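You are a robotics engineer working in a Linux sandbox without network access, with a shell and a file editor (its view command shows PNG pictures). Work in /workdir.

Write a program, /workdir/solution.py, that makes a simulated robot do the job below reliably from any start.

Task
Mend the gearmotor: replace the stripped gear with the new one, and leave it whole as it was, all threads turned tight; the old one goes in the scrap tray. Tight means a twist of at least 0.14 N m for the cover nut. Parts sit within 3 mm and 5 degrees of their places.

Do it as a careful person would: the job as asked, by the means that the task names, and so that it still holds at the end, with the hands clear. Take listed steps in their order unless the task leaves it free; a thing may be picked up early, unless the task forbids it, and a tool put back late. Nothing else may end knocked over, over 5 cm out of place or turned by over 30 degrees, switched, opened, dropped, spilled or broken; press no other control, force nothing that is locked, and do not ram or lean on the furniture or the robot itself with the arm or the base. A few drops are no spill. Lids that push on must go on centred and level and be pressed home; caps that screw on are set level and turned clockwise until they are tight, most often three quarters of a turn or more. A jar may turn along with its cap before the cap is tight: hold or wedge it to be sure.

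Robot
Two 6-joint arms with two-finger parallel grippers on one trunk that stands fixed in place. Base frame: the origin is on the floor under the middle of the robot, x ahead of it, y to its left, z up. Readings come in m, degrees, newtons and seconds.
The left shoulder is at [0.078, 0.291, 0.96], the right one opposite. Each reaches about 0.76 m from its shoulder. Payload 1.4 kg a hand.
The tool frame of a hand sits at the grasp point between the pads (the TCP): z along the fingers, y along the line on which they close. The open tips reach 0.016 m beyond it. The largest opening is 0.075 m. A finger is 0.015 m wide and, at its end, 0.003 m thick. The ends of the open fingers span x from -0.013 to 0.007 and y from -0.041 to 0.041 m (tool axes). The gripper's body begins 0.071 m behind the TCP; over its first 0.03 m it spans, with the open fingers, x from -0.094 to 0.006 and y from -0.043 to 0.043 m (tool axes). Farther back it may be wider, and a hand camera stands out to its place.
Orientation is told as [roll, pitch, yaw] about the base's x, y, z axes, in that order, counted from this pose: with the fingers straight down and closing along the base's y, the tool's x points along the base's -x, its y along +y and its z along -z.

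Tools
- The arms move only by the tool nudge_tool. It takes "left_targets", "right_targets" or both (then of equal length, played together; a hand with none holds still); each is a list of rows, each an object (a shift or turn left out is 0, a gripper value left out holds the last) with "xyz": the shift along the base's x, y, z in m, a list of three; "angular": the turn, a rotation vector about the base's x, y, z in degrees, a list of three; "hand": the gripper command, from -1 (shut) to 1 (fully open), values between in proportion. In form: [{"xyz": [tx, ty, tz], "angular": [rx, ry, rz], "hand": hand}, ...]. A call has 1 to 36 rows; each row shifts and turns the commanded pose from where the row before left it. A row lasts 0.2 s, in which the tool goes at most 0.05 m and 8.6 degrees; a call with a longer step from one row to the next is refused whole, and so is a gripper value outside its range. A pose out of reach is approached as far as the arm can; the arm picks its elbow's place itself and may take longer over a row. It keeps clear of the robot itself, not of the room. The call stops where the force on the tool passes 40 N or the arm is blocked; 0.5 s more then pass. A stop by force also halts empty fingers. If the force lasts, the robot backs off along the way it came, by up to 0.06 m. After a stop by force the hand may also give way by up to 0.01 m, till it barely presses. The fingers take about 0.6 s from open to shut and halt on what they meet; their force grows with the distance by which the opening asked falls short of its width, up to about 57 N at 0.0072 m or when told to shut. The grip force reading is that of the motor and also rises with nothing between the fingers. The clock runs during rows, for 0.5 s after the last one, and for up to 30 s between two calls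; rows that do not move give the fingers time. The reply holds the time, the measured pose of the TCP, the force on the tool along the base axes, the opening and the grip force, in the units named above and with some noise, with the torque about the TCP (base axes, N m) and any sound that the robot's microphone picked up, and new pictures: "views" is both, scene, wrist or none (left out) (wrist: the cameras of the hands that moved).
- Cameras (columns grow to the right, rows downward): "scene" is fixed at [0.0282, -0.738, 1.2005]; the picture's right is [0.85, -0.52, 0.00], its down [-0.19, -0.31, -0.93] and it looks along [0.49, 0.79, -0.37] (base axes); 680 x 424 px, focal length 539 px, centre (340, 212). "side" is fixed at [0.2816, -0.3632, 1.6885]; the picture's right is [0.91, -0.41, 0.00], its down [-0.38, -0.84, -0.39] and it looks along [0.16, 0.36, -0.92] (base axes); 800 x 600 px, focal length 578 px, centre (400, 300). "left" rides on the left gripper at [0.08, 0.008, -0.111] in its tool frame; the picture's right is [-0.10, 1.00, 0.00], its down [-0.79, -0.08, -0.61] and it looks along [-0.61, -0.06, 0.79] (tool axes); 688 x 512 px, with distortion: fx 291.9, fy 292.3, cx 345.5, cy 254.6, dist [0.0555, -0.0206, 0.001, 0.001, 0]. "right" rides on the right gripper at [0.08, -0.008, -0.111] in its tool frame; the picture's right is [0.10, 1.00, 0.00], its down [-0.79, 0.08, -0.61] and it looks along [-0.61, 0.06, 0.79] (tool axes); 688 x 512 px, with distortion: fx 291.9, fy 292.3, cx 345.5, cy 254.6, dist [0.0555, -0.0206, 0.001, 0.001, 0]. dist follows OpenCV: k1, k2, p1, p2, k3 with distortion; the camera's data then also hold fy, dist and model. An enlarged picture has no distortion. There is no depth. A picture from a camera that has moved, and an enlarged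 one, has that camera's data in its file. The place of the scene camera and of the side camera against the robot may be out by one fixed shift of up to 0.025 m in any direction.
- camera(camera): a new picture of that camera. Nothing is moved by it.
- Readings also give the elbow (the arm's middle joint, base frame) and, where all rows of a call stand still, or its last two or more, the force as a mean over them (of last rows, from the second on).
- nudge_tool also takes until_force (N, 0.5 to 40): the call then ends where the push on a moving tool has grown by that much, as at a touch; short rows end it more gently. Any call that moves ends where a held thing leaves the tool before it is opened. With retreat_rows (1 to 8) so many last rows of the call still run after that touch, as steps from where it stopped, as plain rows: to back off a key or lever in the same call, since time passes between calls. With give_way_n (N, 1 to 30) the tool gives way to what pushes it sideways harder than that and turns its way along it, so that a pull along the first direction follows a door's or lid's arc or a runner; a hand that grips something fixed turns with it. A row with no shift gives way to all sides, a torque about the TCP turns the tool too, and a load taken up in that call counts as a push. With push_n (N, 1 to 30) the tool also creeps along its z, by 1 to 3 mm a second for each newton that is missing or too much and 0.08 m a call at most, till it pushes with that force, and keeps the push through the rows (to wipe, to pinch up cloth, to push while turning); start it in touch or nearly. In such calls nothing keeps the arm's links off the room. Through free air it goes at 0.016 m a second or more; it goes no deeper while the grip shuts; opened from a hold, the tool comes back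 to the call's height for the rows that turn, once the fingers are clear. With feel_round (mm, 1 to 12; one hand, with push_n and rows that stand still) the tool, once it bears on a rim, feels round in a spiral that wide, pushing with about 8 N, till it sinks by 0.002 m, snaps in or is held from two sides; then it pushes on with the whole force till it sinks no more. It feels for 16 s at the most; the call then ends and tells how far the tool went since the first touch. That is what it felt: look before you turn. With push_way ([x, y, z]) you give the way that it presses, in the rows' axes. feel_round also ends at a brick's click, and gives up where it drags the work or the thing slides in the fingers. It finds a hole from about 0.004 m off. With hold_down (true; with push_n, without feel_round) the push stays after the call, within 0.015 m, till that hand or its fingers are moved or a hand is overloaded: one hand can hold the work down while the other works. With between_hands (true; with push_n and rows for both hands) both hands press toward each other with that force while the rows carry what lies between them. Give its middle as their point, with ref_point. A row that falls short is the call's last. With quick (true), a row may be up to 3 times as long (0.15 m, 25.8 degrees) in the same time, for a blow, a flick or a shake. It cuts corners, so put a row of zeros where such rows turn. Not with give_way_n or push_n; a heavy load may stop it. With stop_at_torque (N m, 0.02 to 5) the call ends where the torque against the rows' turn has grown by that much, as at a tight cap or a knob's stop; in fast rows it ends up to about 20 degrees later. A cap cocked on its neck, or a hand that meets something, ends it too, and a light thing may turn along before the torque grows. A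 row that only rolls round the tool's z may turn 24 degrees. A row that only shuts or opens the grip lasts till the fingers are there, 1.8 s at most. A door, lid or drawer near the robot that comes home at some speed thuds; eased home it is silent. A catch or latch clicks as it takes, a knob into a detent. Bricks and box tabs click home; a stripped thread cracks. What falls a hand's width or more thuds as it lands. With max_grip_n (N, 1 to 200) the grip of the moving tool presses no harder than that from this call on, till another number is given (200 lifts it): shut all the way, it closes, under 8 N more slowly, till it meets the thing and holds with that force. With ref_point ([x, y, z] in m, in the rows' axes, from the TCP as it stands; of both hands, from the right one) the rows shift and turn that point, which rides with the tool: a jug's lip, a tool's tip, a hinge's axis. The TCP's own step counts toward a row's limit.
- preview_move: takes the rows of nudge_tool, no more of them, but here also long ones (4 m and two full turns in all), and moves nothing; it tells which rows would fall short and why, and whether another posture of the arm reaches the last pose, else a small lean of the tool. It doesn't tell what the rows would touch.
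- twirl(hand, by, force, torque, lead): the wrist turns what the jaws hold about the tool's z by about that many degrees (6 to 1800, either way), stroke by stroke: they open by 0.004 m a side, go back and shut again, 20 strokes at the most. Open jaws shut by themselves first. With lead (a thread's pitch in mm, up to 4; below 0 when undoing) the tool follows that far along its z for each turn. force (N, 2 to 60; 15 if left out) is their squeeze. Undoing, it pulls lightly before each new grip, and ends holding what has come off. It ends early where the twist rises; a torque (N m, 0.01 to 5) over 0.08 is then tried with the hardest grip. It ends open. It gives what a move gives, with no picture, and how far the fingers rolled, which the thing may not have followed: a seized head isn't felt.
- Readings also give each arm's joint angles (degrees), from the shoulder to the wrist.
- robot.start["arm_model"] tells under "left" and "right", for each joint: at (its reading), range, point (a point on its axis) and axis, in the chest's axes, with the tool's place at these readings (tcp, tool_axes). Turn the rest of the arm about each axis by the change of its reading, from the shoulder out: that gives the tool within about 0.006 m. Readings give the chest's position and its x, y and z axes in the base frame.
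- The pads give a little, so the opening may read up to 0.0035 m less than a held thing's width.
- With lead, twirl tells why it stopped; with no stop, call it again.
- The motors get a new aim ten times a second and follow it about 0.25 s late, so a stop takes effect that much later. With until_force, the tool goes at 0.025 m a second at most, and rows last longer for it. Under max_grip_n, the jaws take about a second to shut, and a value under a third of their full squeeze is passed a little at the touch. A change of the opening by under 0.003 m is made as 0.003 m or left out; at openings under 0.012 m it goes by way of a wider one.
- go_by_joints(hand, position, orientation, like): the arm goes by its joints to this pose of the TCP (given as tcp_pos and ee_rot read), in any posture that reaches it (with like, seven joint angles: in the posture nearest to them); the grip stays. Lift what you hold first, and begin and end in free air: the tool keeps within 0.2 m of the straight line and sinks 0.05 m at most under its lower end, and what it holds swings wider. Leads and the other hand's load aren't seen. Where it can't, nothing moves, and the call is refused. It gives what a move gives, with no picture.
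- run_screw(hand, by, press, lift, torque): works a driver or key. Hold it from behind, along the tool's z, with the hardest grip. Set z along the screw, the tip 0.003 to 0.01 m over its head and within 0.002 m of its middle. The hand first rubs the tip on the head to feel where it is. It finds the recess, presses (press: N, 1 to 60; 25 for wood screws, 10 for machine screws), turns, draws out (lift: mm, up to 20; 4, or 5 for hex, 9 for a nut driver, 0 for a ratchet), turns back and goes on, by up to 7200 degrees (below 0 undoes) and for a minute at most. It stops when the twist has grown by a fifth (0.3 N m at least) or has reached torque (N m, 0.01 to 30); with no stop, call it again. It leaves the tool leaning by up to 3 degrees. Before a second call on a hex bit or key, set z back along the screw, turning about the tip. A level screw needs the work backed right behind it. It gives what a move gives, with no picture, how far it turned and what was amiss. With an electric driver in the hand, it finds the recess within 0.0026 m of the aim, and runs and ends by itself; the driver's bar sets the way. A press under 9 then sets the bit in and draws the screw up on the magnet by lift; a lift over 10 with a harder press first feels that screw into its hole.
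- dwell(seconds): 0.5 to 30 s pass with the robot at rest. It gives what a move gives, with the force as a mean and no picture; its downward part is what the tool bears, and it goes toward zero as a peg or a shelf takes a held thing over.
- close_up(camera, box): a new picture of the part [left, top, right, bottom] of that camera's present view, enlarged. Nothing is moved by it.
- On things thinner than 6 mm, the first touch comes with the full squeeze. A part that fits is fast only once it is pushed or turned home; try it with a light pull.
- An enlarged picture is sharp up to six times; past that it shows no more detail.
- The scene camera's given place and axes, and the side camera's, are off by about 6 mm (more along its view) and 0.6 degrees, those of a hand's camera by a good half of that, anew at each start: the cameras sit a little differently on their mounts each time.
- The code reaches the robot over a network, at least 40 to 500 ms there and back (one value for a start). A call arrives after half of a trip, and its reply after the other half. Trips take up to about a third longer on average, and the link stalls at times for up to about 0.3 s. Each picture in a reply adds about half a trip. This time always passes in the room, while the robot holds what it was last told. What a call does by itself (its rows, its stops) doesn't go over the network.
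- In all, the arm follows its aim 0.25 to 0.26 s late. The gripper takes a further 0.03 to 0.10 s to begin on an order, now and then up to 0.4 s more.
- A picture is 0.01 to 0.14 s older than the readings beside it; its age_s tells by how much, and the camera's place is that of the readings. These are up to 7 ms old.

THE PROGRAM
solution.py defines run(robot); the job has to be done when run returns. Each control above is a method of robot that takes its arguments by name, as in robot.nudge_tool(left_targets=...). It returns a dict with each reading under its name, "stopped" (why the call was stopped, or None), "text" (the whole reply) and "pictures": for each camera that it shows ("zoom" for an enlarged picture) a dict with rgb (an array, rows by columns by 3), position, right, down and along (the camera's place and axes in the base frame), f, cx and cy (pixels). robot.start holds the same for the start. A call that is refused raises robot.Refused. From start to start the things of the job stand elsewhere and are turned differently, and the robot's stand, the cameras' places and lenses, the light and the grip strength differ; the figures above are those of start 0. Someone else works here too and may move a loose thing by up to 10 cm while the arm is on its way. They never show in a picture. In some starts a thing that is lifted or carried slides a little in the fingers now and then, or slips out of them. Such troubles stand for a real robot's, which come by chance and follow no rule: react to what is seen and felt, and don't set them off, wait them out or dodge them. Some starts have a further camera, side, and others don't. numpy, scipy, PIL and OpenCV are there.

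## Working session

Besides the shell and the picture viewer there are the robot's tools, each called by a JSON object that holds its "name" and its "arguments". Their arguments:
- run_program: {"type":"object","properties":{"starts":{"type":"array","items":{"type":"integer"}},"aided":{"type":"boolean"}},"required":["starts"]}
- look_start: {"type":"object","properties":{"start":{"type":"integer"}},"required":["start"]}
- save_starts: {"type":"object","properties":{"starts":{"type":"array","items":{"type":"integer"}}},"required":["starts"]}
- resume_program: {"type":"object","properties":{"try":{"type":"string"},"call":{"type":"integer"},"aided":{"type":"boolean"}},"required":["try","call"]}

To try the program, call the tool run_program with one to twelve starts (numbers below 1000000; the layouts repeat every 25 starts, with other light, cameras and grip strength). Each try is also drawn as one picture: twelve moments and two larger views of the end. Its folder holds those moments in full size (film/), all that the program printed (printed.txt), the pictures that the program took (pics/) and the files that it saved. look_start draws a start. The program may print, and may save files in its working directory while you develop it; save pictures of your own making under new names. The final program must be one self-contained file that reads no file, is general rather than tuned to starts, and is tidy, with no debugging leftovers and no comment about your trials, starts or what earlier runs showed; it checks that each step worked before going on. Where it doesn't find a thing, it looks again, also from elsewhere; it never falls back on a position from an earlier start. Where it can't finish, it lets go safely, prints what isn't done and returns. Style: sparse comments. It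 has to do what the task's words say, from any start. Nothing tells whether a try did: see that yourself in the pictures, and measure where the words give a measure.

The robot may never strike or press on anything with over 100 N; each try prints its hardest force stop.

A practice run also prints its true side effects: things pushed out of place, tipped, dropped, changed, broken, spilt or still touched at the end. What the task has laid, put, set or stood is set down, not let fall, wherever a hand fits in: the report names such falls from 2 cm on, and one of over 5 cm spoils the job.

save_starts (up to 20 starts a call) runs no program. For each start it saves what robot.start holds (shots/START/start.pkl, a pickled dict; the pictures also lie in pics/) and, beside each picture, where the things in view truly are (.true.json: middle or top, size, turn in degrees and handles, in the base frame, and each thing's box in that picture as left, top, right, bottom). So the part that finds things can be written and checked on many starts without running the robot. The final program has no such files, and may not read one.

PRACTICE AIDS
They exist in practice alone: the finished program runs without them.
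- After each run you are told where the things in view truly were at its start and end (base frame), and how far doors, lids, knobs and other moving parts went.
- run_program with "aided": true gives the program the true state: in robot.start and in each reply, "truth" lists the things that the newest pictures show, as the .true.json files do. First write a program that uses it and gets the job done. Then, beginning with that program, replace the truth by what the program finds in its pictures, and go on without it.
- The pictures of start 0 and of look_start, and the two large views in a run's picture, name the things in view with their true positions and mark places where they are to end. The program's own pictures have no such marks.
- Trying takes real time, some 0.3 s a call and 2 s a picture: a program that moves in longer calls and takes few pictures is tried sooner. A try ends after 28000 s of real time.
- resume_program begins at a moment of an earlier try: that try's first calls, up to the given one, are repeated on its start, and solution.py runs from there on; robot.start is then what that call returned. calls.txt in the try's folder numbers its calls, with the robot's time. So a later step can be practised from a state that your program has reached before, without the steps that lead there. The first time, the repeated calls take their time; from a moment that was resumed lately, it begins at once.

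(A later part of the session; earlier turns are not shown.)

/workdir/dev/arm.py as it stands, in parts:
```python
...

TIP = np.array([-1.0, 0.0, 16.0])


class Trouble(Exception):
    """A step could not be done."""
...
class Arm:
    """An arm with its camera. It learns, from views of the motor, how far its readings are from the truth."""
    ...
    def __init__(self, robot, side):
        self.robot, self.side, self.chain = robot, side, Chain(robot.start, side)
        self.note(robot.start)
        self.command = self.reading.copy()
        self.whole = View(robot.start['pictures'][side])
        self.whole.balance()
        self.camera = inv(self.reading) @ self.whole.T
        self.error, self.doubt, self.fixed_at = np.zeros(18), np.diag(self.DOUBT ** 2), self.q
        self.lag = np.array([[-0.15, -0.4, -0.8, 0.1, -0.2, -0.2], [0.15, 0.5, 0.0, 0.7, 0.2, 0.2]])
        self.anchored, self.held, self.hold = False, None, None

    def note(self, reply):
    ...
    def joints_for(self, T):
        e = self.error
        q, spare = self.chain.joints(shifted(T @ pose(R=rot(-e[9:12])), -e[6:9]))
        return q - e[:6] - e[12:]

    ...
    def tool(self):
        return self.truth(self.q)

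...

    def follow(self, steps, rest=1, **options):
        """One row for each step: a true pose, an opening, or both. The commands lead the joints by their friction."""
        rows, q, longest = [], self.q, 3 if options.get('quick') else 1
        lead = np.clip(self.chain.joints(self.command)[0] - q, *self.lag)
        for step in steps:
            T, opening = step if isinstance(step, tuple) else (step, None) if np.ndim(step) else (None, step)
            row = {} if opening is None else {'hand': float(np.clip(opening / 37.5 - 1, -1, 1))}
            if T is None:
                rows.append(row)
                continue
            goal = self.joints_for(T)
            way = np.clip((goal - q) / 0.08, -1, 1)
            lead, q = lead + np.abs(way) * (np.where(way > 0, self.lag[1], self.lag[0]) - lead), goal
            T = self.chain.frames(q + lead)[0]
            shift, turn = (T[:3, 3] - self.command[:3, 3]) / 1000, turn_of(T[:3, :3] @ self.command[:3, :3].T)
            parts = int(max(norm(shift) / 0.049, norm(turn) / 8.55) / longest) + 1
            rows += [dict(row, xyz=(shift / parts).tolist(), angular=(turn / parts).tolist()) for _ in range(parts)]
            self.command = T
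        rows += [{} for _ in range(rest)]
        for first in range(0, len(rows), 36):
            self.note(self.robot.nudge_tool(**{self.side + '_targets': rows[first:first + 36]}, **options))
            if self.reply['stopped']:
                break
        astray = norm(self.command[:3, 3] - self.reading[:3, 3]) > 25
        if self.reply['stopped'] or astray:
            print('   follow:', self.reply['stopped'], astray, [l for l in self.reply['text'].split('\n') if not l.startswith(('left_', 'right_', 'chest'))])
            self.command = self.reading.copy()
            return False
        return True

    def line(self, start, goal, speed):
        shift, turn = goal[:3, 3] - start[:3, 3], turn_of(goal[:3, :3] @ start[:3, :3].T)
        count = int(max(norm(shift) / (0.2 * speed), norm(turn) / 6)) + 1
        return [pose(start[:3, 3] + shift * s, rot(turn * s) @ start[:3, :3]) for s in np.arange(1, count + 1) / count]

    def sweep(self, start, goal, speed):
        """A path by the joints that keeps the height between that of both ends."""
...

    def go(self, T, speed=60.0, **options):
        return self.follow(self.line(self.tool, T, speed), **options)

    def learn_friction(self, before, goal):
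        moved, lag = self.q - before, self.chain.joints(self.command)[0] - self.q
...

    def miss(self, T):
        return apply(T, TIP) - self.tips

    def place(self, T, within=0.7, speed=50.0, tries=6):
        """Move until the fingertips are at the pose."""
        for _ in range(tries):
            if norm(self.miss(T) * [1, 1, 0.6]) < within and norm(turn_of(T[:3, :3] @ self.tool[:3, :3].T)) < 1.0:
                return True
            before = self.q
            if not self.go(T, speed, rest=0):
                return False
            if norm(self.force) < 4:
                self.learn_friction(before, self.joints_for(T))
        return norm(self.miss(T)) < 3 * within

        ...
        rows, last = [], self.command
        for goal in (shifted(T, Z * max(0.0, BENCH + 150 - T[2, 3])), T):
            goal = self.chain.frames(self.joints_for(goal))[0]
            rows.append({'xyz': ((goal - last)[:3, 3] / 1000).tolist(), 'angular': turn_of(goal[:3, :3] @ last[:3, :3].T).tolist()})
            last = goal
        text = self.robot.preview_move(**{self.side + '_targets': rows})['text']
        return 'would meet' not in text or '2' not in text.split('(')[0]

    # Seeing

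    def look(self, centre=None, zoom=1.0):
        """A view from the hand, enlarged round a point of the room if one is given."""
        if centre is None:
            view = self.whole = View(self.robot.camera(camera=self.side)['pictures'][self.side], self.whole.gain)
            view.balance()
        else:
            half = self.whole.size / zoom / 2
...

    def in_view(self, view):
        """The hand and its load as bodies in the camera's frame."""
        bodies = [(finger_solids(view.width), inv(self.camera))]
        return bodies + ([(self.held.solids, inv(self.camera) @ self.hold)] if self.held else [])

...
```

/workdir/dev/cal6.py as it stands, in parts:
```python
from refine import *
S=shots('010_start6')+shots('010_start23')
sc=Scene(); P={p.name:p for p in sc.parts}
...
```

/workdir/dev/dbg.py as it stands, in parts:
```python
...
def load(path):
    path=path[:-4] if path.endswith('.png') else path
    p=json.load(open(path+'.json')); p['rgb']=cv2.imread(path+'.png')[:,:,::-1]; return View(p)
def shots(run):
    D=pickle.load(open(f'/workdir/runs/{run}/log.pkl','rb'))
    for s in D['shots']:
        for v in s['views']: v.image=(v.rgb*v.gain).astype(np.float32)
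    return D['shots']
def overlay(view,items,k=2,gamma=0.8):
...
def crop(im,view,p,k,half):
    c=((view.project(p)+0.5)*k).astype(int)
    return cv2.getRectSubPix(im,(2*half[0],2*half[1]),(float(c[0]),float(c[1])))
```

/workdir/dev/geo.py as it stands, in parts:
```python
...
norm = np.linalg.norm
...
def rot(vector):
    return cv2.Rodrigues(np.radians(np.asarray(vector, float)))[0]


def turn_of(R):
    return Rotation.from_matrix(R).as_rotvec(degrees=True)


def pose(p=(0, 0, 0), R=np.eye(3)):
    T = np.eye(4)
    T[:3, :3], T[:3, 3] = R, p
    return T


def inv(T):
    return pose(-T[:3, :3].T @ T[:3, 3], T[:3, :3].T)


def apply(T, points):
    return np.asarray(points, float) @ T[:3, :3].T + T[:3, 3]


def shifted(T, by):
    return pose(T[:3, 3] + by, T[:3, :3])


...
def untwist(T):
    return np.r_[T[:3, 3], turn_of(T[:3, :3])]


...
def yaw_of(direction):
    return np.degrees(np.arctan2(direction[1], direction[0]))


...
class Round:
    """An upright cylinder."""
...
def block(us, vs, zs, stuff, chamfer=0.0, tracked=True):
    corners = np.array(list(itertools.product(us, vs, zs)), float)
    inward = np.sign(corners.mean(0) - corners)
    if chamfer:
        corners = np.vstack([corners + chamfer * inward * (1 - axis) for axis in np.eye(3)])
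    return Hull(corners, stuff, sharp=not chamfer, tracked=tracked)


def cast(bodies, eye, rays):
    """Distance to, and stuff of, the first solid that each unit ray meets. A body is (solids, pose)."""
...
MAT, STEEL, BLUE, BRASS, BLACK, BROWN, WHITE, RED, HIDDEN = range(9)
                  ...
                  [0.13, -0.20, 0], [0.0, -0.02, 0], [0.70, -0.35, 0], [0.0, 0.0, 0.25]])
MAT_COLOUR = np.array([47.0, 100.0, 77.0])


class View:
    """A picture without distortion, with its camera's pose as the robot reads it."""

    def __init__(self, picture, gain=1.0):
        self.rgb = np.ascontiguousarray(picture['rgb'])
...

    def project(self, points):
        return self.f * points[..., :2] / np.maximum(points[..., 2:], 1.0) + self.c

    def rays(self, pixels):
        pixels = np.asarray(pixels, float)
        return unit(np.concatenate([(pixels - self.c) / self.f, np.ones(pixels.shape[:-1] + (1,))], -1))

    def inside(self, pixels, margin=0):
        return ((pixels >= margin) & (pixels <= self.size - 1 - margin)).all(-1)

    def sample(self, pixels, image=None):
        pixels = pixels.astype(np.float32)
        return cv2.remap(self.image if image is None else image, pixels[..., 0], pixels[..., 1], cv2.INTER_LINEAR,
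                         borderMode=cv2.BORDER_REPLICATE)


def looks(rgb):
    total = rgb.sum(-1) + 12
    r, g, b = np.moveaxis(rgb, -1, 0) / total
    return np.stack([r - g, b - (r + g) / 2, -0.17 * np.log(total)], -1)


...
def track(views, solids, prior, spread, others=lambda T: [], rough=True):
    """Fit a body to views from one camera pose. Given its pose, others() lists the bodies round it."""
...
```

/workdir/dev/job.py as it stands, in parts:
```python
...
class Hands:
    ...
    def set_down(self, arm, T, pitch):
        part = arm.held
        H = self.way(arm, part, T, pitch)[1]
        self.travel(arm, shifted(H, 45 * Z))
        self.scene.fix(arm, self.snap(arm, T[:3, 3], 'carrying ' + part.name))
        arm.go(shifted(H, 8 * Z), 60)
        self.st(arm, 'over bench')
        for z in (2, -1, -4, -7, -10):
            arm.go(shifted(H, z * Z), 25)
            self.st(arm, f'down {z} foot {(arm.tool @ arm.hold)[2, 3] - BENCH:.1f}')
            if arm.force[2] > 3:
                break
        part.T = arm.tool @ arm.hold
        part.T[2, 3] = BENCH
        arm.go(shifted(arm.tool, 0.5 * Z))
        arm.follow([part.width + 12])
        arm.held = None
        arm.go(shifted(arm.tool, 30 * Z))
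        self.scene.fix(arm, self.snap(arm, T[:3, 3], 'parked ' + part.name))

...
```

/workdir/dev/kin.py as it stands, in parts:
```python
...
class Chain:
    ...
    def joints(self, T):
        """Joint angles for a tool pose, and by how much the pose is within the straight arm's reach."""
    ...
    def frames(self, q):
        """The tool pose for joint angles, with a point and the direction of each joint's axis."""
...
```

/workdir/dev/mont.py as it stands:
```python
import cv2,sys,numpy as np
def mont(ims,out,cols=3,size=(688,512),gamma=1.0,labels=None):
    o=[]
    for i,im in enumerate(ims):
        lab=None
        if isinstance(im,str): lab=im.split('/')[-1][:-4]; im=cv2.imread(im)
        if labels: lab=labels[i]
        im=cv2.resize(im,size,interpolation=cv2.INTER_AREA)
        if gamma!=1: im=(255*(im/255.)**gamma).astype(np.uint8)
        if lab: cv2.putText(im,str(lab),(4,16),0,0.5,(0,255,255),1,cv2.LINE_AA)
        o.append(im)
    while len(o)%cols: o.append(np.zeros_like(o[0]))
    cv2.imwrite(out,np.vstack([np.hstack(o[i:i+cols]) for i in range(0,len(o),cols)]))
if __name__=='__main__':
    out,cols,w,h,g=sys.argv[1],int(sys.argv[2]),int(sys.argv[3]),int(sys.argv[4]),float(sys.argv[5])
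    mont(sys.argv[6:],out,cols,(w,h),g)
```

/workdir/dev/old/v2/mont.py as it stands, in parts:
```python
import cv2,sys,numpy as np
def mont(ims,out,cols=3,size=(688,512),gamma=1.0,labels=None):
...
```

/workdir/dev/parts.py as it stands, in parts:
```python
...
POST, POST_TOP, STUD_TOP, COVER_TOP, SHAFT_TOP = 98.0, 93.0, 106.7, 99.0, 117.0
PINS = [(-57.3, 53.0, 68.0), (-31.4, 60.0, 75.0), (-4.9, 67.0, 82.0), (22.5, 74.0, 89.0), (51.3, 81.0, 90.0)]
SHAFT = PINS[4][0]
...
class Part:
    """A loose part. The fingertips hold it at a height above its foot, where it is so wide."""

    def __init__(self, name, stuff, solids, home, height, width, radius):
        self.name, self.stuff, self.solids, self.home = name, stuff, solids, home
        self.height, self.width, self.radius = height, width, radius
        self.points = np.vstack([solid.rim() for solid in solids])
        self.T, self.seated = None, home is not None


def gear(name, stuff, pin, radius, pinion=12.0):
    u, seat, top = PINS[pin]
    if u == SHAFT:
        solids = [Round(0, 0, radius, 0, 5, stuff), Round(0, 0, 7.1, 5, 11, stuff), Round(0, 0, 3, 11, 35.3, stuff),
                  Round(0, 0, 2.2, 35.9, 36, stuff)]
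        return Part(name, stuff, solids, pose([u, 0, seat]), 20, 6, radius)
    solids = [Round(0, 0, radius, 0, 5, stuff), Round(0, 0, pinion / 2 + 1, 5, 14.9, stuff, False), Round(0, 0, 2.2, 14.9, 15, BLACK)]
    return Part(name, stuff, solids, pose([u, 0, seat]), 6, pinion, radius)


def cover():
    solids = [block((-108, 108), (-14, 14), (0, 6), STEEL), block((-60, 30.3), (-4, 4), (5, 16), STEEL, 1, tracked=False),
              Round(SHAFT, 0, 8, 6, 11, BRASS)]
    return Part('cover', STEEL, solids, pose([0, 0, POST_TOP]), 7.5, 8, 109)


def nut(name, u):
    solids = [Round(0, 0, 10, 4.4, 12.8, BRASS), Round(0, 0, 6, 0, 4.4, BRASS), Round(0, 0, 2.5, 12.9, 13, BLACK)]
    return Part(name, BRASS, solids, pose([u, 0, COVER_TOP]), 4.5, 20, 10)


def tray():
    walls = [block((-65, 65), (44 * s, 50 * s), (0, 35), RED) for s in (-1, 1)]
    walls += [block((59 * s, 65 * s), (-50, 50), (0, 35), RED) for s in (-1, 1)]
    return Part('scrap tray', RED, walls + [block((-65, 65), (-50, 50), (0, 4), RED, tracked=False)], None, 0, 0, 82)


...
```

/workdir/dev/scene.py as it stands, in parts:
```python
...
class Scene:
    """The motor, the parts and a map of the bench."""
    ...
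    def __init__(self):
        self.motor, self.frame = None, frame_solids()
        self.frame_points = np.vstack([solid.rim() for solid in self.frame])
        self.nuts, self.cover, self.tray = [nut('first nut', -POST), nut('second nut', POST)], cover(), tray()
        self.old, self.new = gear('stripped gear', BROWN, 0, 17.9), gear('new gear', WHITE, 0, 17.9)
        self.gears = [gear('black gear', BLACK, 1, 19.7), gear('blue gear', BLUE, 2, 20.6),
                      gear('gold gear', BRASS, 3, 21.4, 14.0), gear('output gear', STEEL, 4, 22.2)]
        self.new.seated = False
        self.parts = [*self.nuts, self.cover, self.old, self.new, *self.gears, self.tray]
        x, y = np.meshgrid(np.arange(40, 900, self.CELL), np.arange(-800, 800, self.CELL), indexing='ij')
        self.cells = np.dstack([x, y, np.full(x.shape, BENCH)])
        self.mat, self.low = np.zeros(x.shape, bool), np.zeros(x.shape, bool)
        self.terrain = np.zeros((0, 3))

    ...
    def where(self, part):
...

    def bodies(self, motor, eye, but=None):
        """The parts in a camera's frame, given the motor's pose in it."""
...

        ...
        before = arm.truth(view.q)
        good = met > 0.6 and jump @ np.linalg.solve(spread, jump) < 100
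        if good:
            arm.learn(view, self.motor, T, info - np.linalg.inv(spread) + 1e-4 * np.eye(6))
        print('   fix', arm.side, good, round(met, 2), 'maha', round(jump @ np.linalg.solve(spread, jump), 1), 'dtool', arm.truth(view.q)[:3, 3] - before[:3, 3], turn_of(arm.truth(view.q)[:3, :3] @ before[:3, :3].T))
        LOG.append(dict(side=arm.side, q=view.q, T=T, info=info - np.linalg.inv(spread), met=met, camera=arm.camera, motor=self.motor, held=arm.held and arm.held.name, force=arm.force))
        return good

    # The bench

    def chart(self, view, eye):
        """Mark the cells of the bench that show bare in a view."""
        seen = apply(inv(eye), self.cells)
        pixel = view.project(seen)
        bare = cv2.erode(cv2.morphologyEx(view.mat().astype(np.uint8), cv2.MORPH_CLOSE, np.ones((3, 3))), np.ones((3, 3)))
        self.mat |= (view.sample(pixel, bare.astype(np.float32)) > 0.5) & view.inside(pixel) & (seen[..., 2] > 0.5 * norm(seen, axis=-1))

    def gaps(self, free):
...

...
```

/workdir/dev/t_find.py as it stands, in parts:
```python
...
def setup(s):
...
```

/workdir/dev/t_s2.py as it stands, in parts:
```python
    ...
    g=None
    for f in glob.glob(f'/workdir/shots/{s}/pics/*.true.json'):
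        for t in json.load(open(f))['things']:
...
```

```bash
cd /workdir/dev; python3 - <<'E'
import re
p=open('parts.py').read()
a=p.index('def gear('); b=p.index('def tray():')
p=p[:a]+'''def gear(name, stuff, pin, radius, pinion=12.0):
    u, seat, top = PINS[pin]
    solids = [Round(0, 0, radius, 0, 5, stuff)]
    if stuff in (STEEL, BRASS):  # the flanks of metal wheels mirror the mat
        solids = [Round(0, 0, radius, 4.9, 5, stuff), Round(0, 0, radius - 0.05, 0, 4.9, MAT, False)]
    if u == SHAFT:
        solids += [Round(0, 0, 7.1, 5, 11, stuff), Round(0, 0, 3, 11, 35.3, stuff), Round(0, 0, 2.2, 35.9, 36, stuff)]
        return Part(name, stuff, solids, pose([u, 0, seat]), 20, 6, radius, top - seat)
    solids += [Round(0, 0, pinion / 2 + 1, 5, 14.9, stuff, False), Round(0, 0, 2.2, 14.9, 15, BLACK)]
    return Part(name, stuff, solids, pose([u, 0, seat]), 6, pinion, radius, top - seat)


def cover():
    rib = block((-60, 30.1), (-4.1, 4.1), (4, 16), STEEL, 1.2)
    rib.sharp = True
    solids = [block((-108, 108), (-14, 14), (0, 6), STEEL), rib, Round(SHAFT, 0, 8, 6, 11, BRASS),
              Round(SHAFT, 0, 3.5, 10.95, 11.05, BLACK), *(Round(u, 0, 3, 5.95, 6.05, MAT) for u in (-POST, POST))]
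    return Part('cover', STEEL, solids, pose([0, 0, POST_TOP]), 7.5, 8, 109, SHAFT_TOP - POST_TOP)


def nut(name, u):
    solids = [Round(0, 0, 10, 4.4, 12.8, BRASS), Round(0, 0, 6, 0, 4.4, BRASS), Round(0, 0, 2.5, 12.9, 13, BLACK)]
    return Part(name, BRASS, solids, pose([u, 0, COVER_TOP]), 4.5, 20, 10, STUD_TOP - COVER_TOP)


'''+p[b:]
p=p.replace('''    """A loose part. The fingertips hold it at a height above its foot, where it is so wide."""

    def __init__(self, name, stuff, solids, home, height, width, radius):
        self.name, self.stuff, self.solids, self.home = name, stuff, solids, home
        self.height, self.width, self.radius = height, width, radius''','''    """A loose part. The fingertips hold it at a height above its foot, where it is so wide.
    Its entry is the height above its seat at which it meets its pin."""

    def __init__(self, name, stuff, solids, home, height, width, radius, entry=0.0):
        self.name, self.stuff, self.solids, self.home = name, stuff, solids, home
        self.height, self.width, self.radius, self.entry = height, width, radius, entry''')
open('parts.py','w').write(p)

s=open('scene.py').read()
s=s.replace("BROWN, 0, 17.9), gear('new gear', WHITE, 0, 17.9)","BROWN, 0, 18.3), gear('new gear', WHITE, 0, 18.3)").replace('1, 19.7)','1, 19.9)').replace('2, 20.6)','2, 20.7)').replace('3, 21.4, 14.0)','3, 21.5, 14.0)').replace('4, 22.2)','4, 22.3)')
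open('scene.py','w').write(s)

s=open('arm.py').read()
s=s.replace('''TIP = np.array([-1.0, 0.0, 16.0])
''','''TIP = np.array([-1.0, 0.0, 16.0])
FRICTION = np.array([0.145, 0.33, 0.28, 0.28, 0.27, 0.145])  # how far each joint trails its command
''')
s=s.replace('''        self.lag = np.array([[-0.15, -0.4, -0.8, 0.1, -0.2, -0.2], [0.15, 0.5, 0.0, 0.7, 0.2, 0.2]])
''','''        self.lead = np.zeros(6)
''')
a=s.index('    def follow('); b=s.index('    def line(')
s=s[:a]+'''    def follow(self, steps, rest=1, **options):
        """One row for each step: a true pose, an opening, or both. The commands lead the joints by their friction."""
        rows, q, longest = [], self.q, 3 if options.get('quick') else 1
        self.lead = np.clip(self.chain.joints(self.command)[0] - q, -FRICTION, FRICTION)
        for step in steps:
            T, opening = step if isinstance(step, tuple) else (step, None) if np.ndim(step) else (None, step)
            row = {} if opening is None else {'hand': float(np.clip(opening / 37.5 - 1, -1, 1))}
            if T is None:
                rows.append(row)
                continue
            goal = np.clip(self.joints_for(T), self.chain.limits[:, 0] + 0.7, self.chain.limits[:, 1] - 0.7)
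            way = np.clip((goal - q) / 0.08, -1, 1)
            self.lead, q = self.lead + np.abs(way) * (np.sign(way) * FRICTION - self.lead), goal
            T = self.chain.frames(q + self.lead)[0]
            shift, turn = (T[:3, 3] - self.command[:3, 3]) / 1000, turn_of(T[:3, :3] @ self.command[:3, :3].T)
            parts = int(max(norm(shift) / 0.049, norm(turn) / 8.55) / longest) + 1
            rows += [dict(row, xyz=(shift / parts).tolist(), angular=(turn / parts).tolist()) for _ in range(parts)]
            self.command = T
        rows += [{} for _ in range(rest)]
        for first in range(0, len(rows), 36):
            self.note(self.robot.nudge_tool(**{self.side + '_targets': rows[first:first + 36]}, **options))
            short = 'as far as the arm can' in self.reply['text'] or norm((self.command - self.reading)[:3, 3]) > 25 and first + 36 >= len(rows)
            if self.reply['stopped'] or short:
                print('   follow:', [l for l in self.reply['text'].split('\\n') if not l.startswith(('left_', 'right_', 'chest'))])  # dev
                self.command = self.reading.copy()
                raise Trouble(self.reply['stopped'] or f'the {self.side} arm fell short')

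    def trim(self):
        """After a move through free air, take up what the joints lag beyond their friction."""
        command = self.chain.joints(self.command)[0]
        excess = command - self.q - self.lead
        if norm(self.force) < 6:
            self.command = self.chain.frames(command - np.clip(np.abs(excess).max(), 0.2, 0.9) * excess)[0]

'''+s[b:]
a=s.index('    def go('); b=s.index('    def miss(')
s=s[:a]+'''    def go(self, T, speed=60.0, **options):
        self.follow(self.line(self.tool, T, speed), **options)

'''+s[b:]
a=s.index('    def place('); b=s.index('    # Seeing')
s=s[:a]+'''    def place(self, T, within=0.7, speed=50.0, tries=6, point=TIP):
        """Move through free air until a point of the hand is at its place in the pose."""
        for _ in range(tries):
            miss = apply(T, point) - apply(self.tool, point)
            if norm(miss * [1, 1, 0.6]) < within and norm(turn_of(T[:3, :3] @ self.tool[:3, :3].T)) < 1.0:
                return
            self.go(T, speed, rest=0)
            self.trim()

'''+s[b:]
open('arm.py','w').write(s)
E
sed -n 95,150p arm.py
```

```text
            rates = self.rates(view.q, frame)
            gain = self.doubt @ rates.T @ np.linalg.inv(rates @ self.doubt @ rates.T + noise)
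            miss = untwist(inv(inv(self.eye(view)) @ frame) @ seen)
            self.error = before + gain @ (miss + rates @ (self.error - before))
        self.doubt, self.anchored = self.doubt - gain @ rates @ self.doubt, True

    # Moving

    def follow(self, steps, rest=1, **options):
        """One row for each step: a true pose, an opening, or both. The commands lead the joints by their friction."""
        rows, q, longest = [], self.q, 3 if options.get('quick') else 1
        self.lead = np.clip(self.chain.joints(self.command)[0] - q, -FRICTION, FRICTION)
        for step in steps:
            T, opening = step if isinstance(step, tuple) else (step, None) if np.ndim(step) else (None, step)
            row = {} if opening is None else {'hand': float(np.clip(opening / 37.5 - 1, -1, 1))}
            if T is None:
                rows.append(row)
                continue
            goal = np.clip(self.joints_for(T), self.chain.limits[:, 0] + 0.7, self.chain.limits[:, 1] - 0.7)
            way = np.clip((goal - q) / 0.08, -1, 1)
            self.lead, q = self.lead + np.abs(way) * (np.sign(way) * FRICTION - self.lead), goal
            T = self.chain.frames(q + self.lead)[0]
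            shift, turn = (T[:3, 3] - self.command[:3, 3]) / 1000, turn_of(T[:3, :3] @ self.command[:3, :3].T)
            parts = int(max(norm(shift) / 0.049, norm(turn) / 8.55) / longest) + 1
            rows += [dict(row, xyz=(shift / parts).tolist(), angular=(turn / parts).tolist()) for _ in range(parts)]
            self.command = T
        rows += [{} for _ in range(rest)]
        for first in range(0, len(rows), 36):
            self.note(self.robot.nudge_tool(**{self.side + '_targets': rows[first:first + 36]}, **options))
            short = 'as far as the arm can' in self.reply['text'] or norm((self.command - self.reading)[:3, 3]) > 25 and first + 36 >= len(rows)
            if self.reply['stopped'] or short:
                print('   follow:', [l for l in self.reply['text'].split('\n') if not l.startswith(('left_', 'right_', 'chest'))])  # dev
                self.command = self.reading.copy()
                raise Trouble(self.reply['stopped'] or f'the {self.side} arm fell short')

    def trim(self):
        """After a move through free air, take up what the joints lag beyond their friction."""
        command = self.chain.joints(self.command)[0]
        excess = command - self.q - self.lead
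        if norm(self.force) < 6:
            self.command = self.chain.frames(command - np.clip(np.abs(excess).max(), 0.2, 0.9) * excess)[0]

    def line(self, start, goal, speed):
        shift, turn = goal[:3, 3] - start[:3, 3], turn_of(goal[:3, :3] @ start[:3, :3].T)
        count = int(max(norm(shift) / (0.2 * speed), norm(turn) / 6)) + 1
        return [pose(start[:3, 3] + shift * s, rot(turn * s) @ start[:3, :3]) for s in np.arange(1, count + 1) / count]

    def sweep(self, start, goal, speed):
        """A path by the joints that keeps the height between that of both ends."""
        q0, q1 = self.joints_for(start), self.joints_for(goal)
        count = int(max(norm(goal[:3, 3] - start[:3, 3]) / (0.2 * speed), np.abs(q1 - q0).max() / 7)) + 1
        steps = []
        for s in np.arange(1, count + 1) / count:
            s = 0.7 * s + 0.15 * (1 - np.cos(np.pi * s))
            steps.append(self.truth(q0 + s * (q1 - q0)))
            steps[-1][2, 3] = start[2, 3] + s * (goal[2, 3] - start[2, 3])
```

```bash
cd /workdir/dev; python3 - <<'E'
s=open('geo.py').read()
s=s.replace('''MAT_COLOUR = np.array([47.0, 100.0, 77.0])
''','''MAT_COLOUR = np.array([47.0, 100.0, 77.0])
# The range of those three measures on the loose parts.
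RANGES = {STEEL: [(-0.08, 0.05), (-0.07, 0.08), (-2, -0.84)], WHITE: [(-0.07, 0.05), (-0.09, 0.06), (-2, -1.02)],
          BLACK: [(-0.10, 0.06), (-0.08, 0.10), (-0.92, 0)], BLUE: [(-0.35, 0.0), (0.18, 1), (-2, 0)],
          BRASS: [(-0.08, 0.22), (-1, -0.15), (-2, 0)], BROWN: [(0.03, 0.26), (-0.35, -0.10), (-2, 0)],
          RED: [(0.35, 2), (-1, 0), (-2, 0)]}
''')
s=s.replace('''    def project(self, points):''','''    def likeness(self, stuff):
        """How well each pixel's colour suits a stuff (0..1)."""
        tint, (low, high) = looks(cv2.blur(self.image, (3, 3))), np.array(RANGES[stuff], np.float32).T
        return np.clip(0.7 + np.minimum(tint - low, high - tint).min(-1) / 0.04, 0, 1)

    def project(self, points):''')
open('geo.py','w').write(s)

s=open('scene.py').read()
a=s.index('    # The bench')
s=s[:a]+'''    # The loose parts

    def around(self, arm, view, part=None):
        """All known bodies but one in a view's frame."""
        eye = arm.eye(view)
        motor = inv(eye) @ self.motor
        return arm.in_view(view, part) + [(self.frame, motor)] + self.bodies(motor, eye, part)

    def sight(self, arm, views, part, guess, spread, rough=True):
        """Fit a part to views near a guess. Returns its pose, or None if the edges or the colour don't bear it out."""
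        view, eye, others = views[0], arm.eye(views[0]), self.around(arm, views[0], part)
        spread = np.diag(np.array(spread, float) * [1, 1, 1, 1, 1, 1 if part is self.cover else 0.001]) ** 2
        T, _, met = track(views, part.solids, inv(eye) @ guess, spread, lambda T: others, rough)
        outline = view.project(apply(T, part.points))
        pixels = np.linspace(np.maximum(outline.min(0), 0), np.minimum(outline.max(0), view.size - 1), 40).T
        pixels = np.dstack(np.meshgrid(*pixels)).reshape(-1, 2)
        depth, stuff = cast([(part.solids, T)], np.zeros(3), view.rays(pixels))
        shows = (stuff == part.stuff) & (depth < cast(others, np.zeros(3), view.rays(pixels))[0])
        colour = view.sample(pixels[None], view.likeness(part.stuff))[0, shows].sum() / max(shows.sum(), 30)
        print('   sight', part.name, 'met', round(met, 2), 'colour', round(colour, 2), 'd', untwist(inv(guess) @ eye @ T))  # dev
        self.last = met, colour, eye @ T  # dev
        return eye @ T if met > 0.42 and colour > 0.45 else None

    def patches(self, arm, view, part, level=0.0):
        """Poses on a level where a view shows a patch of the part's colour and size, each with a mark up to 1."""
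        pixels = np.dstack(np.meshgrid(np.arange(1.5, view.size[0], 4), np.arange(1.5, view.size[1], 4)))
        depth, stuff = (a.reshape(pixels.shape[:2]) for a in cast(self.around(arm, view, part), np.zeros(3), view.rays(pixels.reshape(-1, 2))))
        akin = [STEEL, WHITE] if part.stuff in (STEEL, WHITE) else [BRASS, BROWN] if part.stuff in (BRASS, BROWN) else [part.stuff]
        depth = np.where(np.isin(stuff, akin), 1.0, np.minimum(depth, 5000)).astype(np.float32)
        seen = apply(inv(arm.eye(view)), self.cells + Z * (level + part.middle))
        pixel = view.project(seen)
        shows = view.inside(pixel) & (view.sample(pixel / 4 - 0.4, cv2.erode(depth, np.ones((2, 2)))) > norm(seen, axis=-1) - 15)
        shows &= seen[..., 2] > 0.5 * norm(seen, axis=-1)
        like = view.sample(pixel, view.likeness(part.stuff)) * shows
        local = np.abs(apply(inv(self.motor), self.cells))
        allowed = (local[..., 0] < 135) & (local[..., 1] < (35 if level else 60))
        allowed |= (level == 0) & (self.gaps(self.mat) < min(part.radius, 50) + 16) & (norm(local, axis=-1) < 560)
        found, size = [], int(part.radius / self.CELL) + 5
        for turn in range(0, 360 if part is self.cover else 180, 10) if part.radius > 50 else (0,):
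            corners = (rot(Z * turn) @ part.points.T).T[:, 1::-1] / self.CELL + size
            foot = cv2.fillConvexPoly(np.zeros((2 * size + 1,) * 2, np.float32), cv2.convexHull(np.rint(corners).astype(np.int32)), 1)
            ring = cv2.dilate(foot, np.ones((9, 9))) - cv2.dilate(foot, np.ones((3, 3)))
            inner, outer = ([cv2.filter2D(a.astype(np.float32), -1, k / k.sum()) for a in (like, shows)] for k in (foot, ring))
            mark = allowed * (inner[0] / (0.75 * inner[1] + 0.25) - outer[0] / (outer[1] + 0.1))
            peaks = np.argwhere((mark > 0.25) & (mark == cv2.dilate(mark, np.ones((size, size)))))
            found += [(mark[i, j], pose(self.cells[i, j] + Z * level, rot(Z * turn))) for i, j in peaks]
        return sorted(found, key=lambda patch: -patch[0])

'''+s[a:]
open('scene.py','w').write(s)

s=open('arm.py').read()
s=s.replace('''    def in_view(self, view):''','''    def in_view(self, view, but=None):''').replace("if self.held else [])","if self.held not in (None, but) else [])")
open('arm.py','w').write(s)
s=open('parts.py').read()
s=s.replace('''        self.T, self.seated = None, home is not None
''','''        self.middle = min(solids[0].centre[2] + 2, 17.0)
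        self.T, self.seated = None, home is not None
''')
open('parts.py','w').write(s)
E
cat > t_find2.py <<'E'
from dbg import *
import t_find,io,contextlib,glob,time
for s in [0,2,5,6,9,13,16,17,18,19,23,24]:
    with contextlib.redirect_stdout(io.StringIO()): sc,arms,V=t_find.setup(s)
    d={}
    for f in glob.glob(f'/workdir/shots/{s}/pics/*.true.json'):
        for x in json.load(open(f))['things']:
            if 'centre' in x: d[x['name']]=x
    off=sc.motor[:2,3]-1000*np.array(d['gear cover plate']['centre'][:2]); dy=yaw_of(sc.motor[:3,0])-d['gear cover plate']['yaw']
    for p in (sc.new,sc.tray):
        true=(rot(Z*dy)@np.r_[1000*(np.array(d[p.name]['centre'])-d['gear cover plate']['centre'])[:2],0])[:2]+sc.motor[:2,3]; out=[]; t=time.time()
        for a in arms:
            if not a.anchored: continue
            for k,v in enumerate(V[a]):
                for m,T in sc.patches(a,v,p)[:3 if p is sc.new else 1]:
                    e=T[:2,3]-true; x=''
                    if p is sc.new:
                        with contextlib.redirect_stdout(io.StringIO()): sc.sight(a,[v],p,T,[4,4,3,4,4,1])
                        x=f'm{sc.last[0]:.2f} c{sc.last[1]:.2f}'
                    else: x=f'{(yaw_of(T[:3,0])-d[p.name]["yaw"]+90)%180-90:.0f}'
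                    out.append((m,f'{a.side[0]}{k} {m:.2f} ({e[0]:.0f},{e[1]:.0f}) {x}'))
        print(s,p.name[:5],f'{time.time()-t:.1f}s',' | '.join(o for _,o in sorted(out,reverse=True)[:7]))
E
python3 t_find2.py
```

```text
[0.   1.75 0.02 1.   0.   0.  ] [0.   1.75 0.   1.   0.   0.  ]
0 new g 1.5s l0 0.78 (-0,-5) m0.91 c0.97 | r0 0.77 (-4,3) m0.98 c1.00 | l1 0.75 (224,383) m0.00 c0.99 | l1 0.73 (-0,-1) m0.84 c0.91 | r3 0.69 (-0,-1) m0.89 c0.86 | l2 0.66 (280,195) m0.31 c0.83 | l3 0.66 (476,-85) m0.30 c0.96
0 scrap 2.3s r2 0.89 (9,-0) 10 | r3 0.88 (5,-0) 10 | r1 0.87 (5,-8) 10 | r0 0.86 (1,-4) 10 | l1 0.83 (5,12) 10 | l0 0.75 (9,-28) 0 | l3 0.35 (-11,28) -60
2 new g 1.4s r0 0.71 (0,4) m0.71 c0.99 | l3 0.70 (276,356) m0.14 c0.99 | r3 0.69 (284,112) m0.15 c0.85 | r0 0.69 (292,372) m0.13 c0.99 | r3 0.69 (-4,-4) m0.65 c0.89 | l2 0.65 (276,352) m0.15 c0.96 | r1 0.64 (284,376) m0.31 c0.88
2 scrap 2.3s r3 0.89 (2,-5) 0 | r1 0.89 (6,-5) 10 | r0 0.88 (6,-9) 0 | l0 0.83 (2,7) 0 | l1 0.64 (-6,23) -90 | r2 0.42 (2,3) 0
5 new g 1.4s r1 0.70 (5,1) m0.77 c0.88 | r2 0.69 (-155,-171) m0.10 c0.84 | r2 0.66 (69,129) m0.16 c1.00 | r3 0.64 (65,125) m0.15 c1.00 | r2 0.64 (1,-3) m0.86 c0.80 | l1 0.63 (-3,5) m0.42 c0.55 | l1 0.63 (-3,1) m0.44 c0.56
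5 scrap 2.3s r3 0.98 (3,2) 3 | r2 0.97 (3,-2) 3 | r1 0.96 (7,-6) 3 | r0 0.93 (15,-6) 3 | l0 0.83 (7,-10) 3 | l1 0.26 (-13,18) 3
6 new g 1.3s r1 0.68 (204,-190) m0.00 c1.00 | r1 0.65 (84,30) m0.00 c0.99 | r0 0.64 (68,190) m0.00 c1.00 | r0 0.64 (152,-198) m0.00 c0.85 | r1 0.63 (72,182) m0.16 c0.99 | l0 0.63 (88,6) m0.14 c0.94 | l2 0.63 (76,162) m0.07 c0.97
6 scrap 2.2s r1 0.97 (5,3) 0 | r0 0.91 (1,3) 0 | r2 0.84 (9,7) 10 | l3 0.83 (5,15) 10 | l2 0.80 (1,15) 0 | l1 0.80 (5,-17) 0 | l0 0.78 (1,-5) 10
9 new g 1.4s l1 0.68 (-4,-2) m0.36 c0.73 | r1 0.66 (0,-2) m0.91 c0.81 | r0 0.66 (8,-6) m0.00 c0.79 | r2 0.65 (-156,-150) m0.17 c0.81 | r2 0.64 (-4,-2) m0.80 c0.71 | l0 0.63 (0,-2) m0.70 c0.98 | r3 0.62 (0,-6) m0.57 c0.72
9 scrap 2.3s r1 0.87 (6,-5) -10 | r2 0.85 (2,3) -10 | r3 0.84 (6,-1) 0 | r0 0.82 (10,-9) -10 | l0 0.80 (10,11) 0 | l1 0.55 (10,15) 0
13 new g 1.4s r0 0.69 (372,64) m0.00 c1.00 | l0 0.65 (176,416) m0.24 c0.96 | l3 0.64 (308,436) m0.22 c0.98 | r2 0.64 (388,60) m0.36 c0.85 | r0 0.63 (4,0) m0.68 c0.99 | r1 0.63 (212,260) m0.16 c0.97 | r3 0.62 (212,260) m0.16 c0.95
13 scrap 2.3s r1 0.89 (6,-6) 0 | l1 0.88 (2,18) 0 | r3 0.88 (6,2) 0 | r0 0.87 (10,-2) 0 | r2 0.86 (6,-2) -10 | l0 0.80 (2,-10) 0
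16 new g 1.5s r3 0.76 (-199,-11) m0.00 c1.00 | r2 0.69 (-7,5) m0.37 c0.78 | r3 0.65 (-3,5) m0.53 c0.74 | r3 0.64 (169,-55) m0.15 c0.98 | r2 0.63 (161,-59) m0.19 c0.99 | r1 0.63 (153,-63) m0.00 c1.00 | r1 0.60 (-7,5) m0.62 c0.80
16 scrap 2.5s 
17 new g 1.3s r3 0.67 (4,-1) m0.85 c0.87 | r0 0.64 (-4,3) m0.40 c0.79 | r3 0.61 (-212,-9) m0.00 c0.99 | r2 0.60 (0,3) m0.98 c0.82 | r2 0.60 (0,-1) m0.98 c0.81 | r2 0.60 (-4,-1) m0.98 c0.81 | r3 0.60 (48,-93) m0.17 c0.98
17 scrap 2.4s 
18 new g 1.4s r2 0.67 (226,-388) m0.00 c0.88 | r2 0.66 (118,-132) m0.19 c1.00 | r3 0.65 (130,8) m0.16 c0.99 | r1 0.63 (210,-380) m0.00 c0.99 | r3 0.62 (114,-136) m0.18 c0.93 | r1 0.62 (146,32) m0.18 c1.00 | l2 0.61 (118,-44) m0.42 c0.91
18 scrap 2.3s r2 0.82 (2,3) -10 | r1 0.81 (6,-9) -10 | l0 0.80 (6,-17) 0 | l1 0.80 (2,15) 0 | r3 0.78 (2,3) 10 | r0 0.73 (10,-13) -10
19 new g 1.4s l3 0.77 (244,99) m0.00 c1.00 | l3 0.68 (-4,-1) m0.81 c0.87 | l1 0.67 (-4,-5) m0.98 c0.97 | l2 0.67 (-4,-1) m0.80 c0.88 | r1 0.67 (248,111) m0.00 c1.00 | r0 0.67 (-4,3) m0.57 c0.86 | l0 0.66 (-4,-1) m0.98 c0.94
19 scrap 2.4s r0 0.94 (9,0) 1 | r1 0.94 (5,0) 1 | r2 0.90 (5,12) 1 | l1 0.81 (5,-16) 1 | l0 0.75 (-3,4) 1 | r3 0.73 (-7,20) -89 | l3 0.62 (13,-16) 1
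23 new g 1.4s r0 0.82 (8,0) m0.88 c0.97 | r1 0.81 (4,4) m0.87 c0.98 | l0 0.80 (8,-4) m0.72 c0.93 | r2 0.77 (-0,4) m0.61 c0.90 | r3 0.76 (244,-184) m0.00 c1.00 | r3 0.74 (4,0) m0.49 c0.62 | l1 0.73 (4,-4) m0.43 c0.79
23 scrap 2.3s r2 0.84 (1,-2) -10 | r3 0.84 (5,-2) 0 | l0 0.82 (9,18) 10 | r1 0.81 (9,-10) -10 | r0 0.78 (13,-14) -10
24 new g 1.4s l0 0.76 (-4,-7) m0.00 c0.85 | r3 0.76 (0,1) m0.98 c0.98 | r0 0.75 (0,1) m0.98 c0.99 | r0 0.69 (232,381) m0.00 c1.00 | l0 0.68 (212,533) m0.24 c0.99 | l1 0.65 (472,-15) m0.24 c0.94 | r3 0.64 (240,149) m0.47 c0.77
24 scrap 2.2s r3 0.92 (6,1) 10 | r2 0.92 (2,1) 10 | r1 0.90 (6,-7) 10 | r0 0.86 (6,-3) 10 | l0 0.83 (6,9) 10 | l1 0.38 (6,17) 0
```

```bash
cd /workdir/dev; python3 - <<'E'
s=open('scene.py').read()
s=s.replace('''        local = np.abs(apply(inv(self.motor), self.cells))
        allowed = (local[..., 0] < 135) & (local[..., 1] < (35 if level else 60))
        allowed |= (level == 0) & (self.gaps(self.mat) < min(part.radius, 50) + 16) & (norm(local, axis=-1) < 560)
''','''        local, behind = np.abs(apply(inv(self.motor), self.cells)), (self.cells - self.motor[:3, 3]) @ self.back
        allowed = (local[..., 0] < 135) & (local[..., 1] < (35 if level else 60))
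        allowed |= (level == 0) & (self.gaps(self.mat) < min(part.radius, 50) + 16) & (norm(local, axis=-1) < 560) & (behind < 200)
''')
open('scene.py','w').write(s)
E
cat > t_sight.py <<'E'
from dbg import *
import io,contextlib,time
class A:
    def __init__(s,sh,P): s.sh=sh; s.held=P.get(sh['held']); s.hold=sh['hold']; s.camera=sh['camera']
    def eye(s,v=None): return s.sh['eye']
    in_view=Arm.in_view
rng=np.random.default_rng(0)
R={}
for run in('010_start6','010_start23'):
  for i,s in enumerate(shots(run)):
    if ' ' not in s['tag']: continue
    kind,name=s['tag'].split(' ',1)
    if kind=='carrying': continue
    sc=Scene(); P={p.name:p for p in sc.parts}; sc.motor=s['motor']
    for n,(st,W) in s['parts'].items(): P[n].seated,P[n].T=st,W
    a=A(s,P); p=P[name]; G=s['tool']@s['hold'] if a.held else sc.where(p)
    res=[]
    for d in (0,1,2):
        g=G if d==0 else shifted(G,rot(Z*rng.uniform(0,360))@X*(4 if d==1 else 45))
        with contextlib.redirect_stdout(io.StringIO()): sc.sight(a,s['views'][::-1],p,g,[3,3,2,1,1,2])
        res.append((*sc.last[:2],*untwist(inv(G)@sc.last[2])[:3]))
    R.setdefault((name.split()[-1] if 'nut' in name else name,kind),[]).append(res)
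for k,v in sorted(R.items()):
    print(f'{k[0]:14s}{k[1]:8s}',' || '.join(f'{r[0][0]:.2f}/{r[0][1]:.2f} ({r[0][2]:.1f},{r[0][3]:.1f},{r[0][4]:.1f}) off4:{norm(np.subtract(r[1][2:],r[0][2:])):.1f} neg {r[2][0]:.2f}/{r[2][1]:.2f}' for r in v[:3]))
E
python3 t_sight.py
```

```text
black gear    gripped  0.60/0.97 (-0.2,0.4,-0.5) off4:0.0 neg 0.04/0.04 || 0.78/0.93 (0.3,-0.5,1.0) off4:0.1 neg 0.14/0.00
black gear    lifted   0.59/0.95 (0.6,0.5,-0.2) off4:0.6 neg 0.16/0.19 || 0.76/0.96 (0.2,-0.1,-0.1) off4:0.0 neg 0.27/0.36
black gear    over     0.63/0.95 (0.6,0.3,0.3) off4:0.1 neg 0.10/0.00 || 0.77/0.94 (-0.3,-0.5,0.9) off4:0.0 neg 0.15/0.05
black gear    parked   0.74/0.91 (0.3,0.7,0.7) off4:0.0 neg 0.00/0.00 || 0.75/0.89 (3.8,0.6,1.9) off4:0.0 neg 0.09/0.03
blue gear     gripped  0.67/0.98 (0.5,0.1,0.7) off4:0.0 neg 0.10/0.15 || 0.67/0.97 (0.6,0.0,0.4) off4:0.1 neg 0.14/0.01
blue gear     lifted   0.62/0.98 (0.3,0.2,-0.5) off4:0.0 neg 0.12/0.04 || 0.68/0.98 (0.2,0.2,0.1) off4:0.0 neg 0.09/0.01
blue gear     over     0.70/0.99 (3.1,-1.7,2.6) off4:0.0 neg 0.02/0.00 || 0.72/0.98 (-0.3,-0.2,-0.2) off4:0.0 neg 0.21/0.00
blue gear     parked   0.69/0.99 (0.4,-0.1,1.1) off4:0.1 neg 0.01/0.02 || 0.65/0.98 (2.0,1.1,2.0) off4:0.0 neg 0.06/0.05
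cover         gripped  0.86/0.93 (-0.4,0.2,1.4) off4:0.0 neg 0.03/0.54 || 0.87/0.99 (-0.2,0.7,0.3) off4:1.9 neg 0.16/0.13
cover         lifted   0.84/0.94 (-0.2,-0.0,1.5) off4:0.0 neg 0.02/0.00 || 0.80/0.99 (0.3,0.4,0.6) off4:0.0 neg 0.24/0.26
cover         over     0.88/1.00 (-1.6,0.1,1.1) off4:0.0 neg 0.04/0.14 || 0.86/1.00 (1.7,-0.0,1.0) off4:1.5 neg 0.13/0.05
cover         parked   0.92/1.00 (-0.5,1.0,1.8) off4:0.0 neg 0.00/0.00 || 0.84/1.00 (0.5,1.2,0.4) off4:0.0 neg 0.02/0.00
gold gear     gripped  0.52/0.79 (-0.0,-0.2,0.9) off4:1.0 neg 0.08/0.00 || 0.47/0.77 (-0.5,-3.7,0.5) off4:0.3 neg 0.40/0.15
gold gear     lifted   0.54/0.78 (-0.1,-1.3,-0.0) off4:0.0 neg 0.01/0.02 || 0.46/0.79 (-0.6,-3.2,0.3) off4:3.1 neg 0.00/0.00
gold gear     over     0.62/0.85 (-0.3,-0.6,1.6) off4:0.4 neg 0.05/0.01 || 0.49/0.80 (0.1,-4.6,0.2) off4:0.2 neg 0.18/0.00
gold gear     parked   0.76/0.87 (-1.5,-0.5,1.4) off4:0.0 neg 0.00/0.01 || 0.51/0.77 (-0.1,-0.9,0.8) off4:1.0 neg 0.11/0.00
nut           at       0.81/0.95 (0.3,1.5,-0.5) off4:0.1 neg 0.00/0.00 || 0.87/0.97 (0.3,2.1,-0.2) off4:0.1 neg 0.05/0.00 || 0.87/0.90 (1.1,0.4,-0.1) off4:0.0 neg 0.01/0.00
nut           lifted   0.70/0.94 (0.2,0.1,-3.0) off4:0.0 neg 0.00/0.00 || 0.76/0.83 (-4.3,-2.0,-1.1) off4:0.1 neg 0.00/0.00 || 0.79/0.89 (-2.6,-1.6,-2.4) off4:0.1 neg 0.01/0.00
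nut           parked   0.92/0.91 (3.5,0.3,1.9) off4:0.1 neg 0.00/0.00 || 0.84/0.85 (-1.5,-2.5,-0.4) off4:0.1 neg 0.01/0.00 || 0.90/0.82 (-2.7,-1.7,-0.6) off4:0.1 neg 0.08/0.00
output gear   gripped  0.46/0.92 (-1.1,0.7,1.0) off4:0.0 neg 0.24/0.71 || 0.45/0.87 (-0.6,-0.6,0.3) off4:0.1 neg 0.22/0.90
output gear   lifted   0.55/0.87 (0.2,0.0,0.4) off4:0.0 neg 0.15/0.12 || 0.47/0.89 (0.9,0.2,-0.4) off4:1.0 neg 0.23/0.89
output gear   over     0.57/0.94 (1.1,-0.6,0.5) off4:0.1 neg 0.05/0.16 || 0.46/0.87 (0.7,0.1,0.4) off4:0.0 neg 0.21/0.95
output gear   parked   0.72/0.94 (-0.0,-0.6,1.5) off4:0.0 neg 0.20/0.25 || 0.68/0.86 (1.8,-0.8,1.9) off4:0.0 neg 0.14/0.41
stripped gear gripped  0.59/0.96 (-0.2,0.3,0.4) off4:0.1 neg 0.03/0.00 || 0.67/0.98 (2.0,2.2,-1.1) off4:0.3 neg 0.05/0.00
stripped gear lifted   0.55/0.95 (-0.2,0.7,1.1) off4:0.8 neg 0.00/0.00 || 0.60/0.97 (-0.4,0.6,0.9) off4:0.1 neg 0.22/0.01
stripped gear over     0.59/0.97 (-0.2,-0.4,1.6) off4:0.1 neg 0.02/0.00 || 0.66/0.97 (-0.7,-0.0,1.5) off4:0.2 neg 0.14/0.00
stripped gear parked   0.54/0.96 (-0.6,0.8,1.1) off4:0.1 neg 0.00/0.00 || 0.62/0.98 (1.4,1.0,1.2) off4:0.3 neg 0.09/0.04
```

```bash
cd /workdir/dev; cat > t_ov.py <<'E'
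from dbg import *
import io,contextlib,sys
class A:
    def __init__(s,sh,P): s.sh=sh; s.held=P.get(sh['held']); s.hold=sh['hold']; s.camera=sh['camera']
    def eye(s,v=None): return s.sh['eye']
    in_view=Arm.in_view
def show(runs,tags,out='/tmp/m1.png',cols=3,half=(260,200)):
  ims=[];labs=[]
  for run in runs:
   for i,s in enumerate(shots(run)):
    if s['tag'] not in tags: continue
    name=s['tag'].split(' ',1)[1]
    sc=Scene(); P={p.name:p for p in sc.parts}; sc.motor=s['motor']
    for n,(st,W) in s['parts'].items(): P[n].seated,P[n].T=st,W
    a=A(s,P); p=P[name]; G=s['tool']@s['hold'] if a.held is p else sc.where(p)
    sc.sight(a,s['views'][::-1],p,G,[3,3,2,1,1,2]); T=inv(s['eye'])@sc.last[2]; v=s['views'][1]
    ims.append(crop(overlay(v,[(p.solids,T,sc.around(a,v,p))],2),v,apply(T,Z*6),2,half)); labs.append(run[4:]+' '+s['tag'])
  mont(ims,out,cols,(2*half[0],2*half[1]),labels=labs)
if __name__=='__main__': show(['010_start6','010_start23'],sys.argv[1:],half=(300,230))
E
python3 t_ov.py 'over gold gear' 'lifted gold gear' 'lifted output gear'
```

```text
   sight output gear met 0.55 colour 0.87 d [ 0.16  0.04  0.36 -0.29  0.09  0.  ]
   sight gold gear met 0.62 colour 0.85 d [-0.34 -0.61  1.56  1.62 -0.54 -0.  ]
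   sight gold gear met 0.54 colour 0.78 d [-0.14 -1.26 -0.05  0.06  0.09  0.  ]
   sight output gear met 0.47 colour 0.89 d [ 0.87  0.2  -0.35 -1.14 -0.61 -0.  ]
   sight gold gear met 0.49 colour 0.8 d [ 0.1  -4.6   0.17  2.55 -0.91  0.  ]
   sight gold gear met 0.46 colour 0.79 d [-0.63 -3.21  0.29  3.81 -0.23 -0.  ]
```

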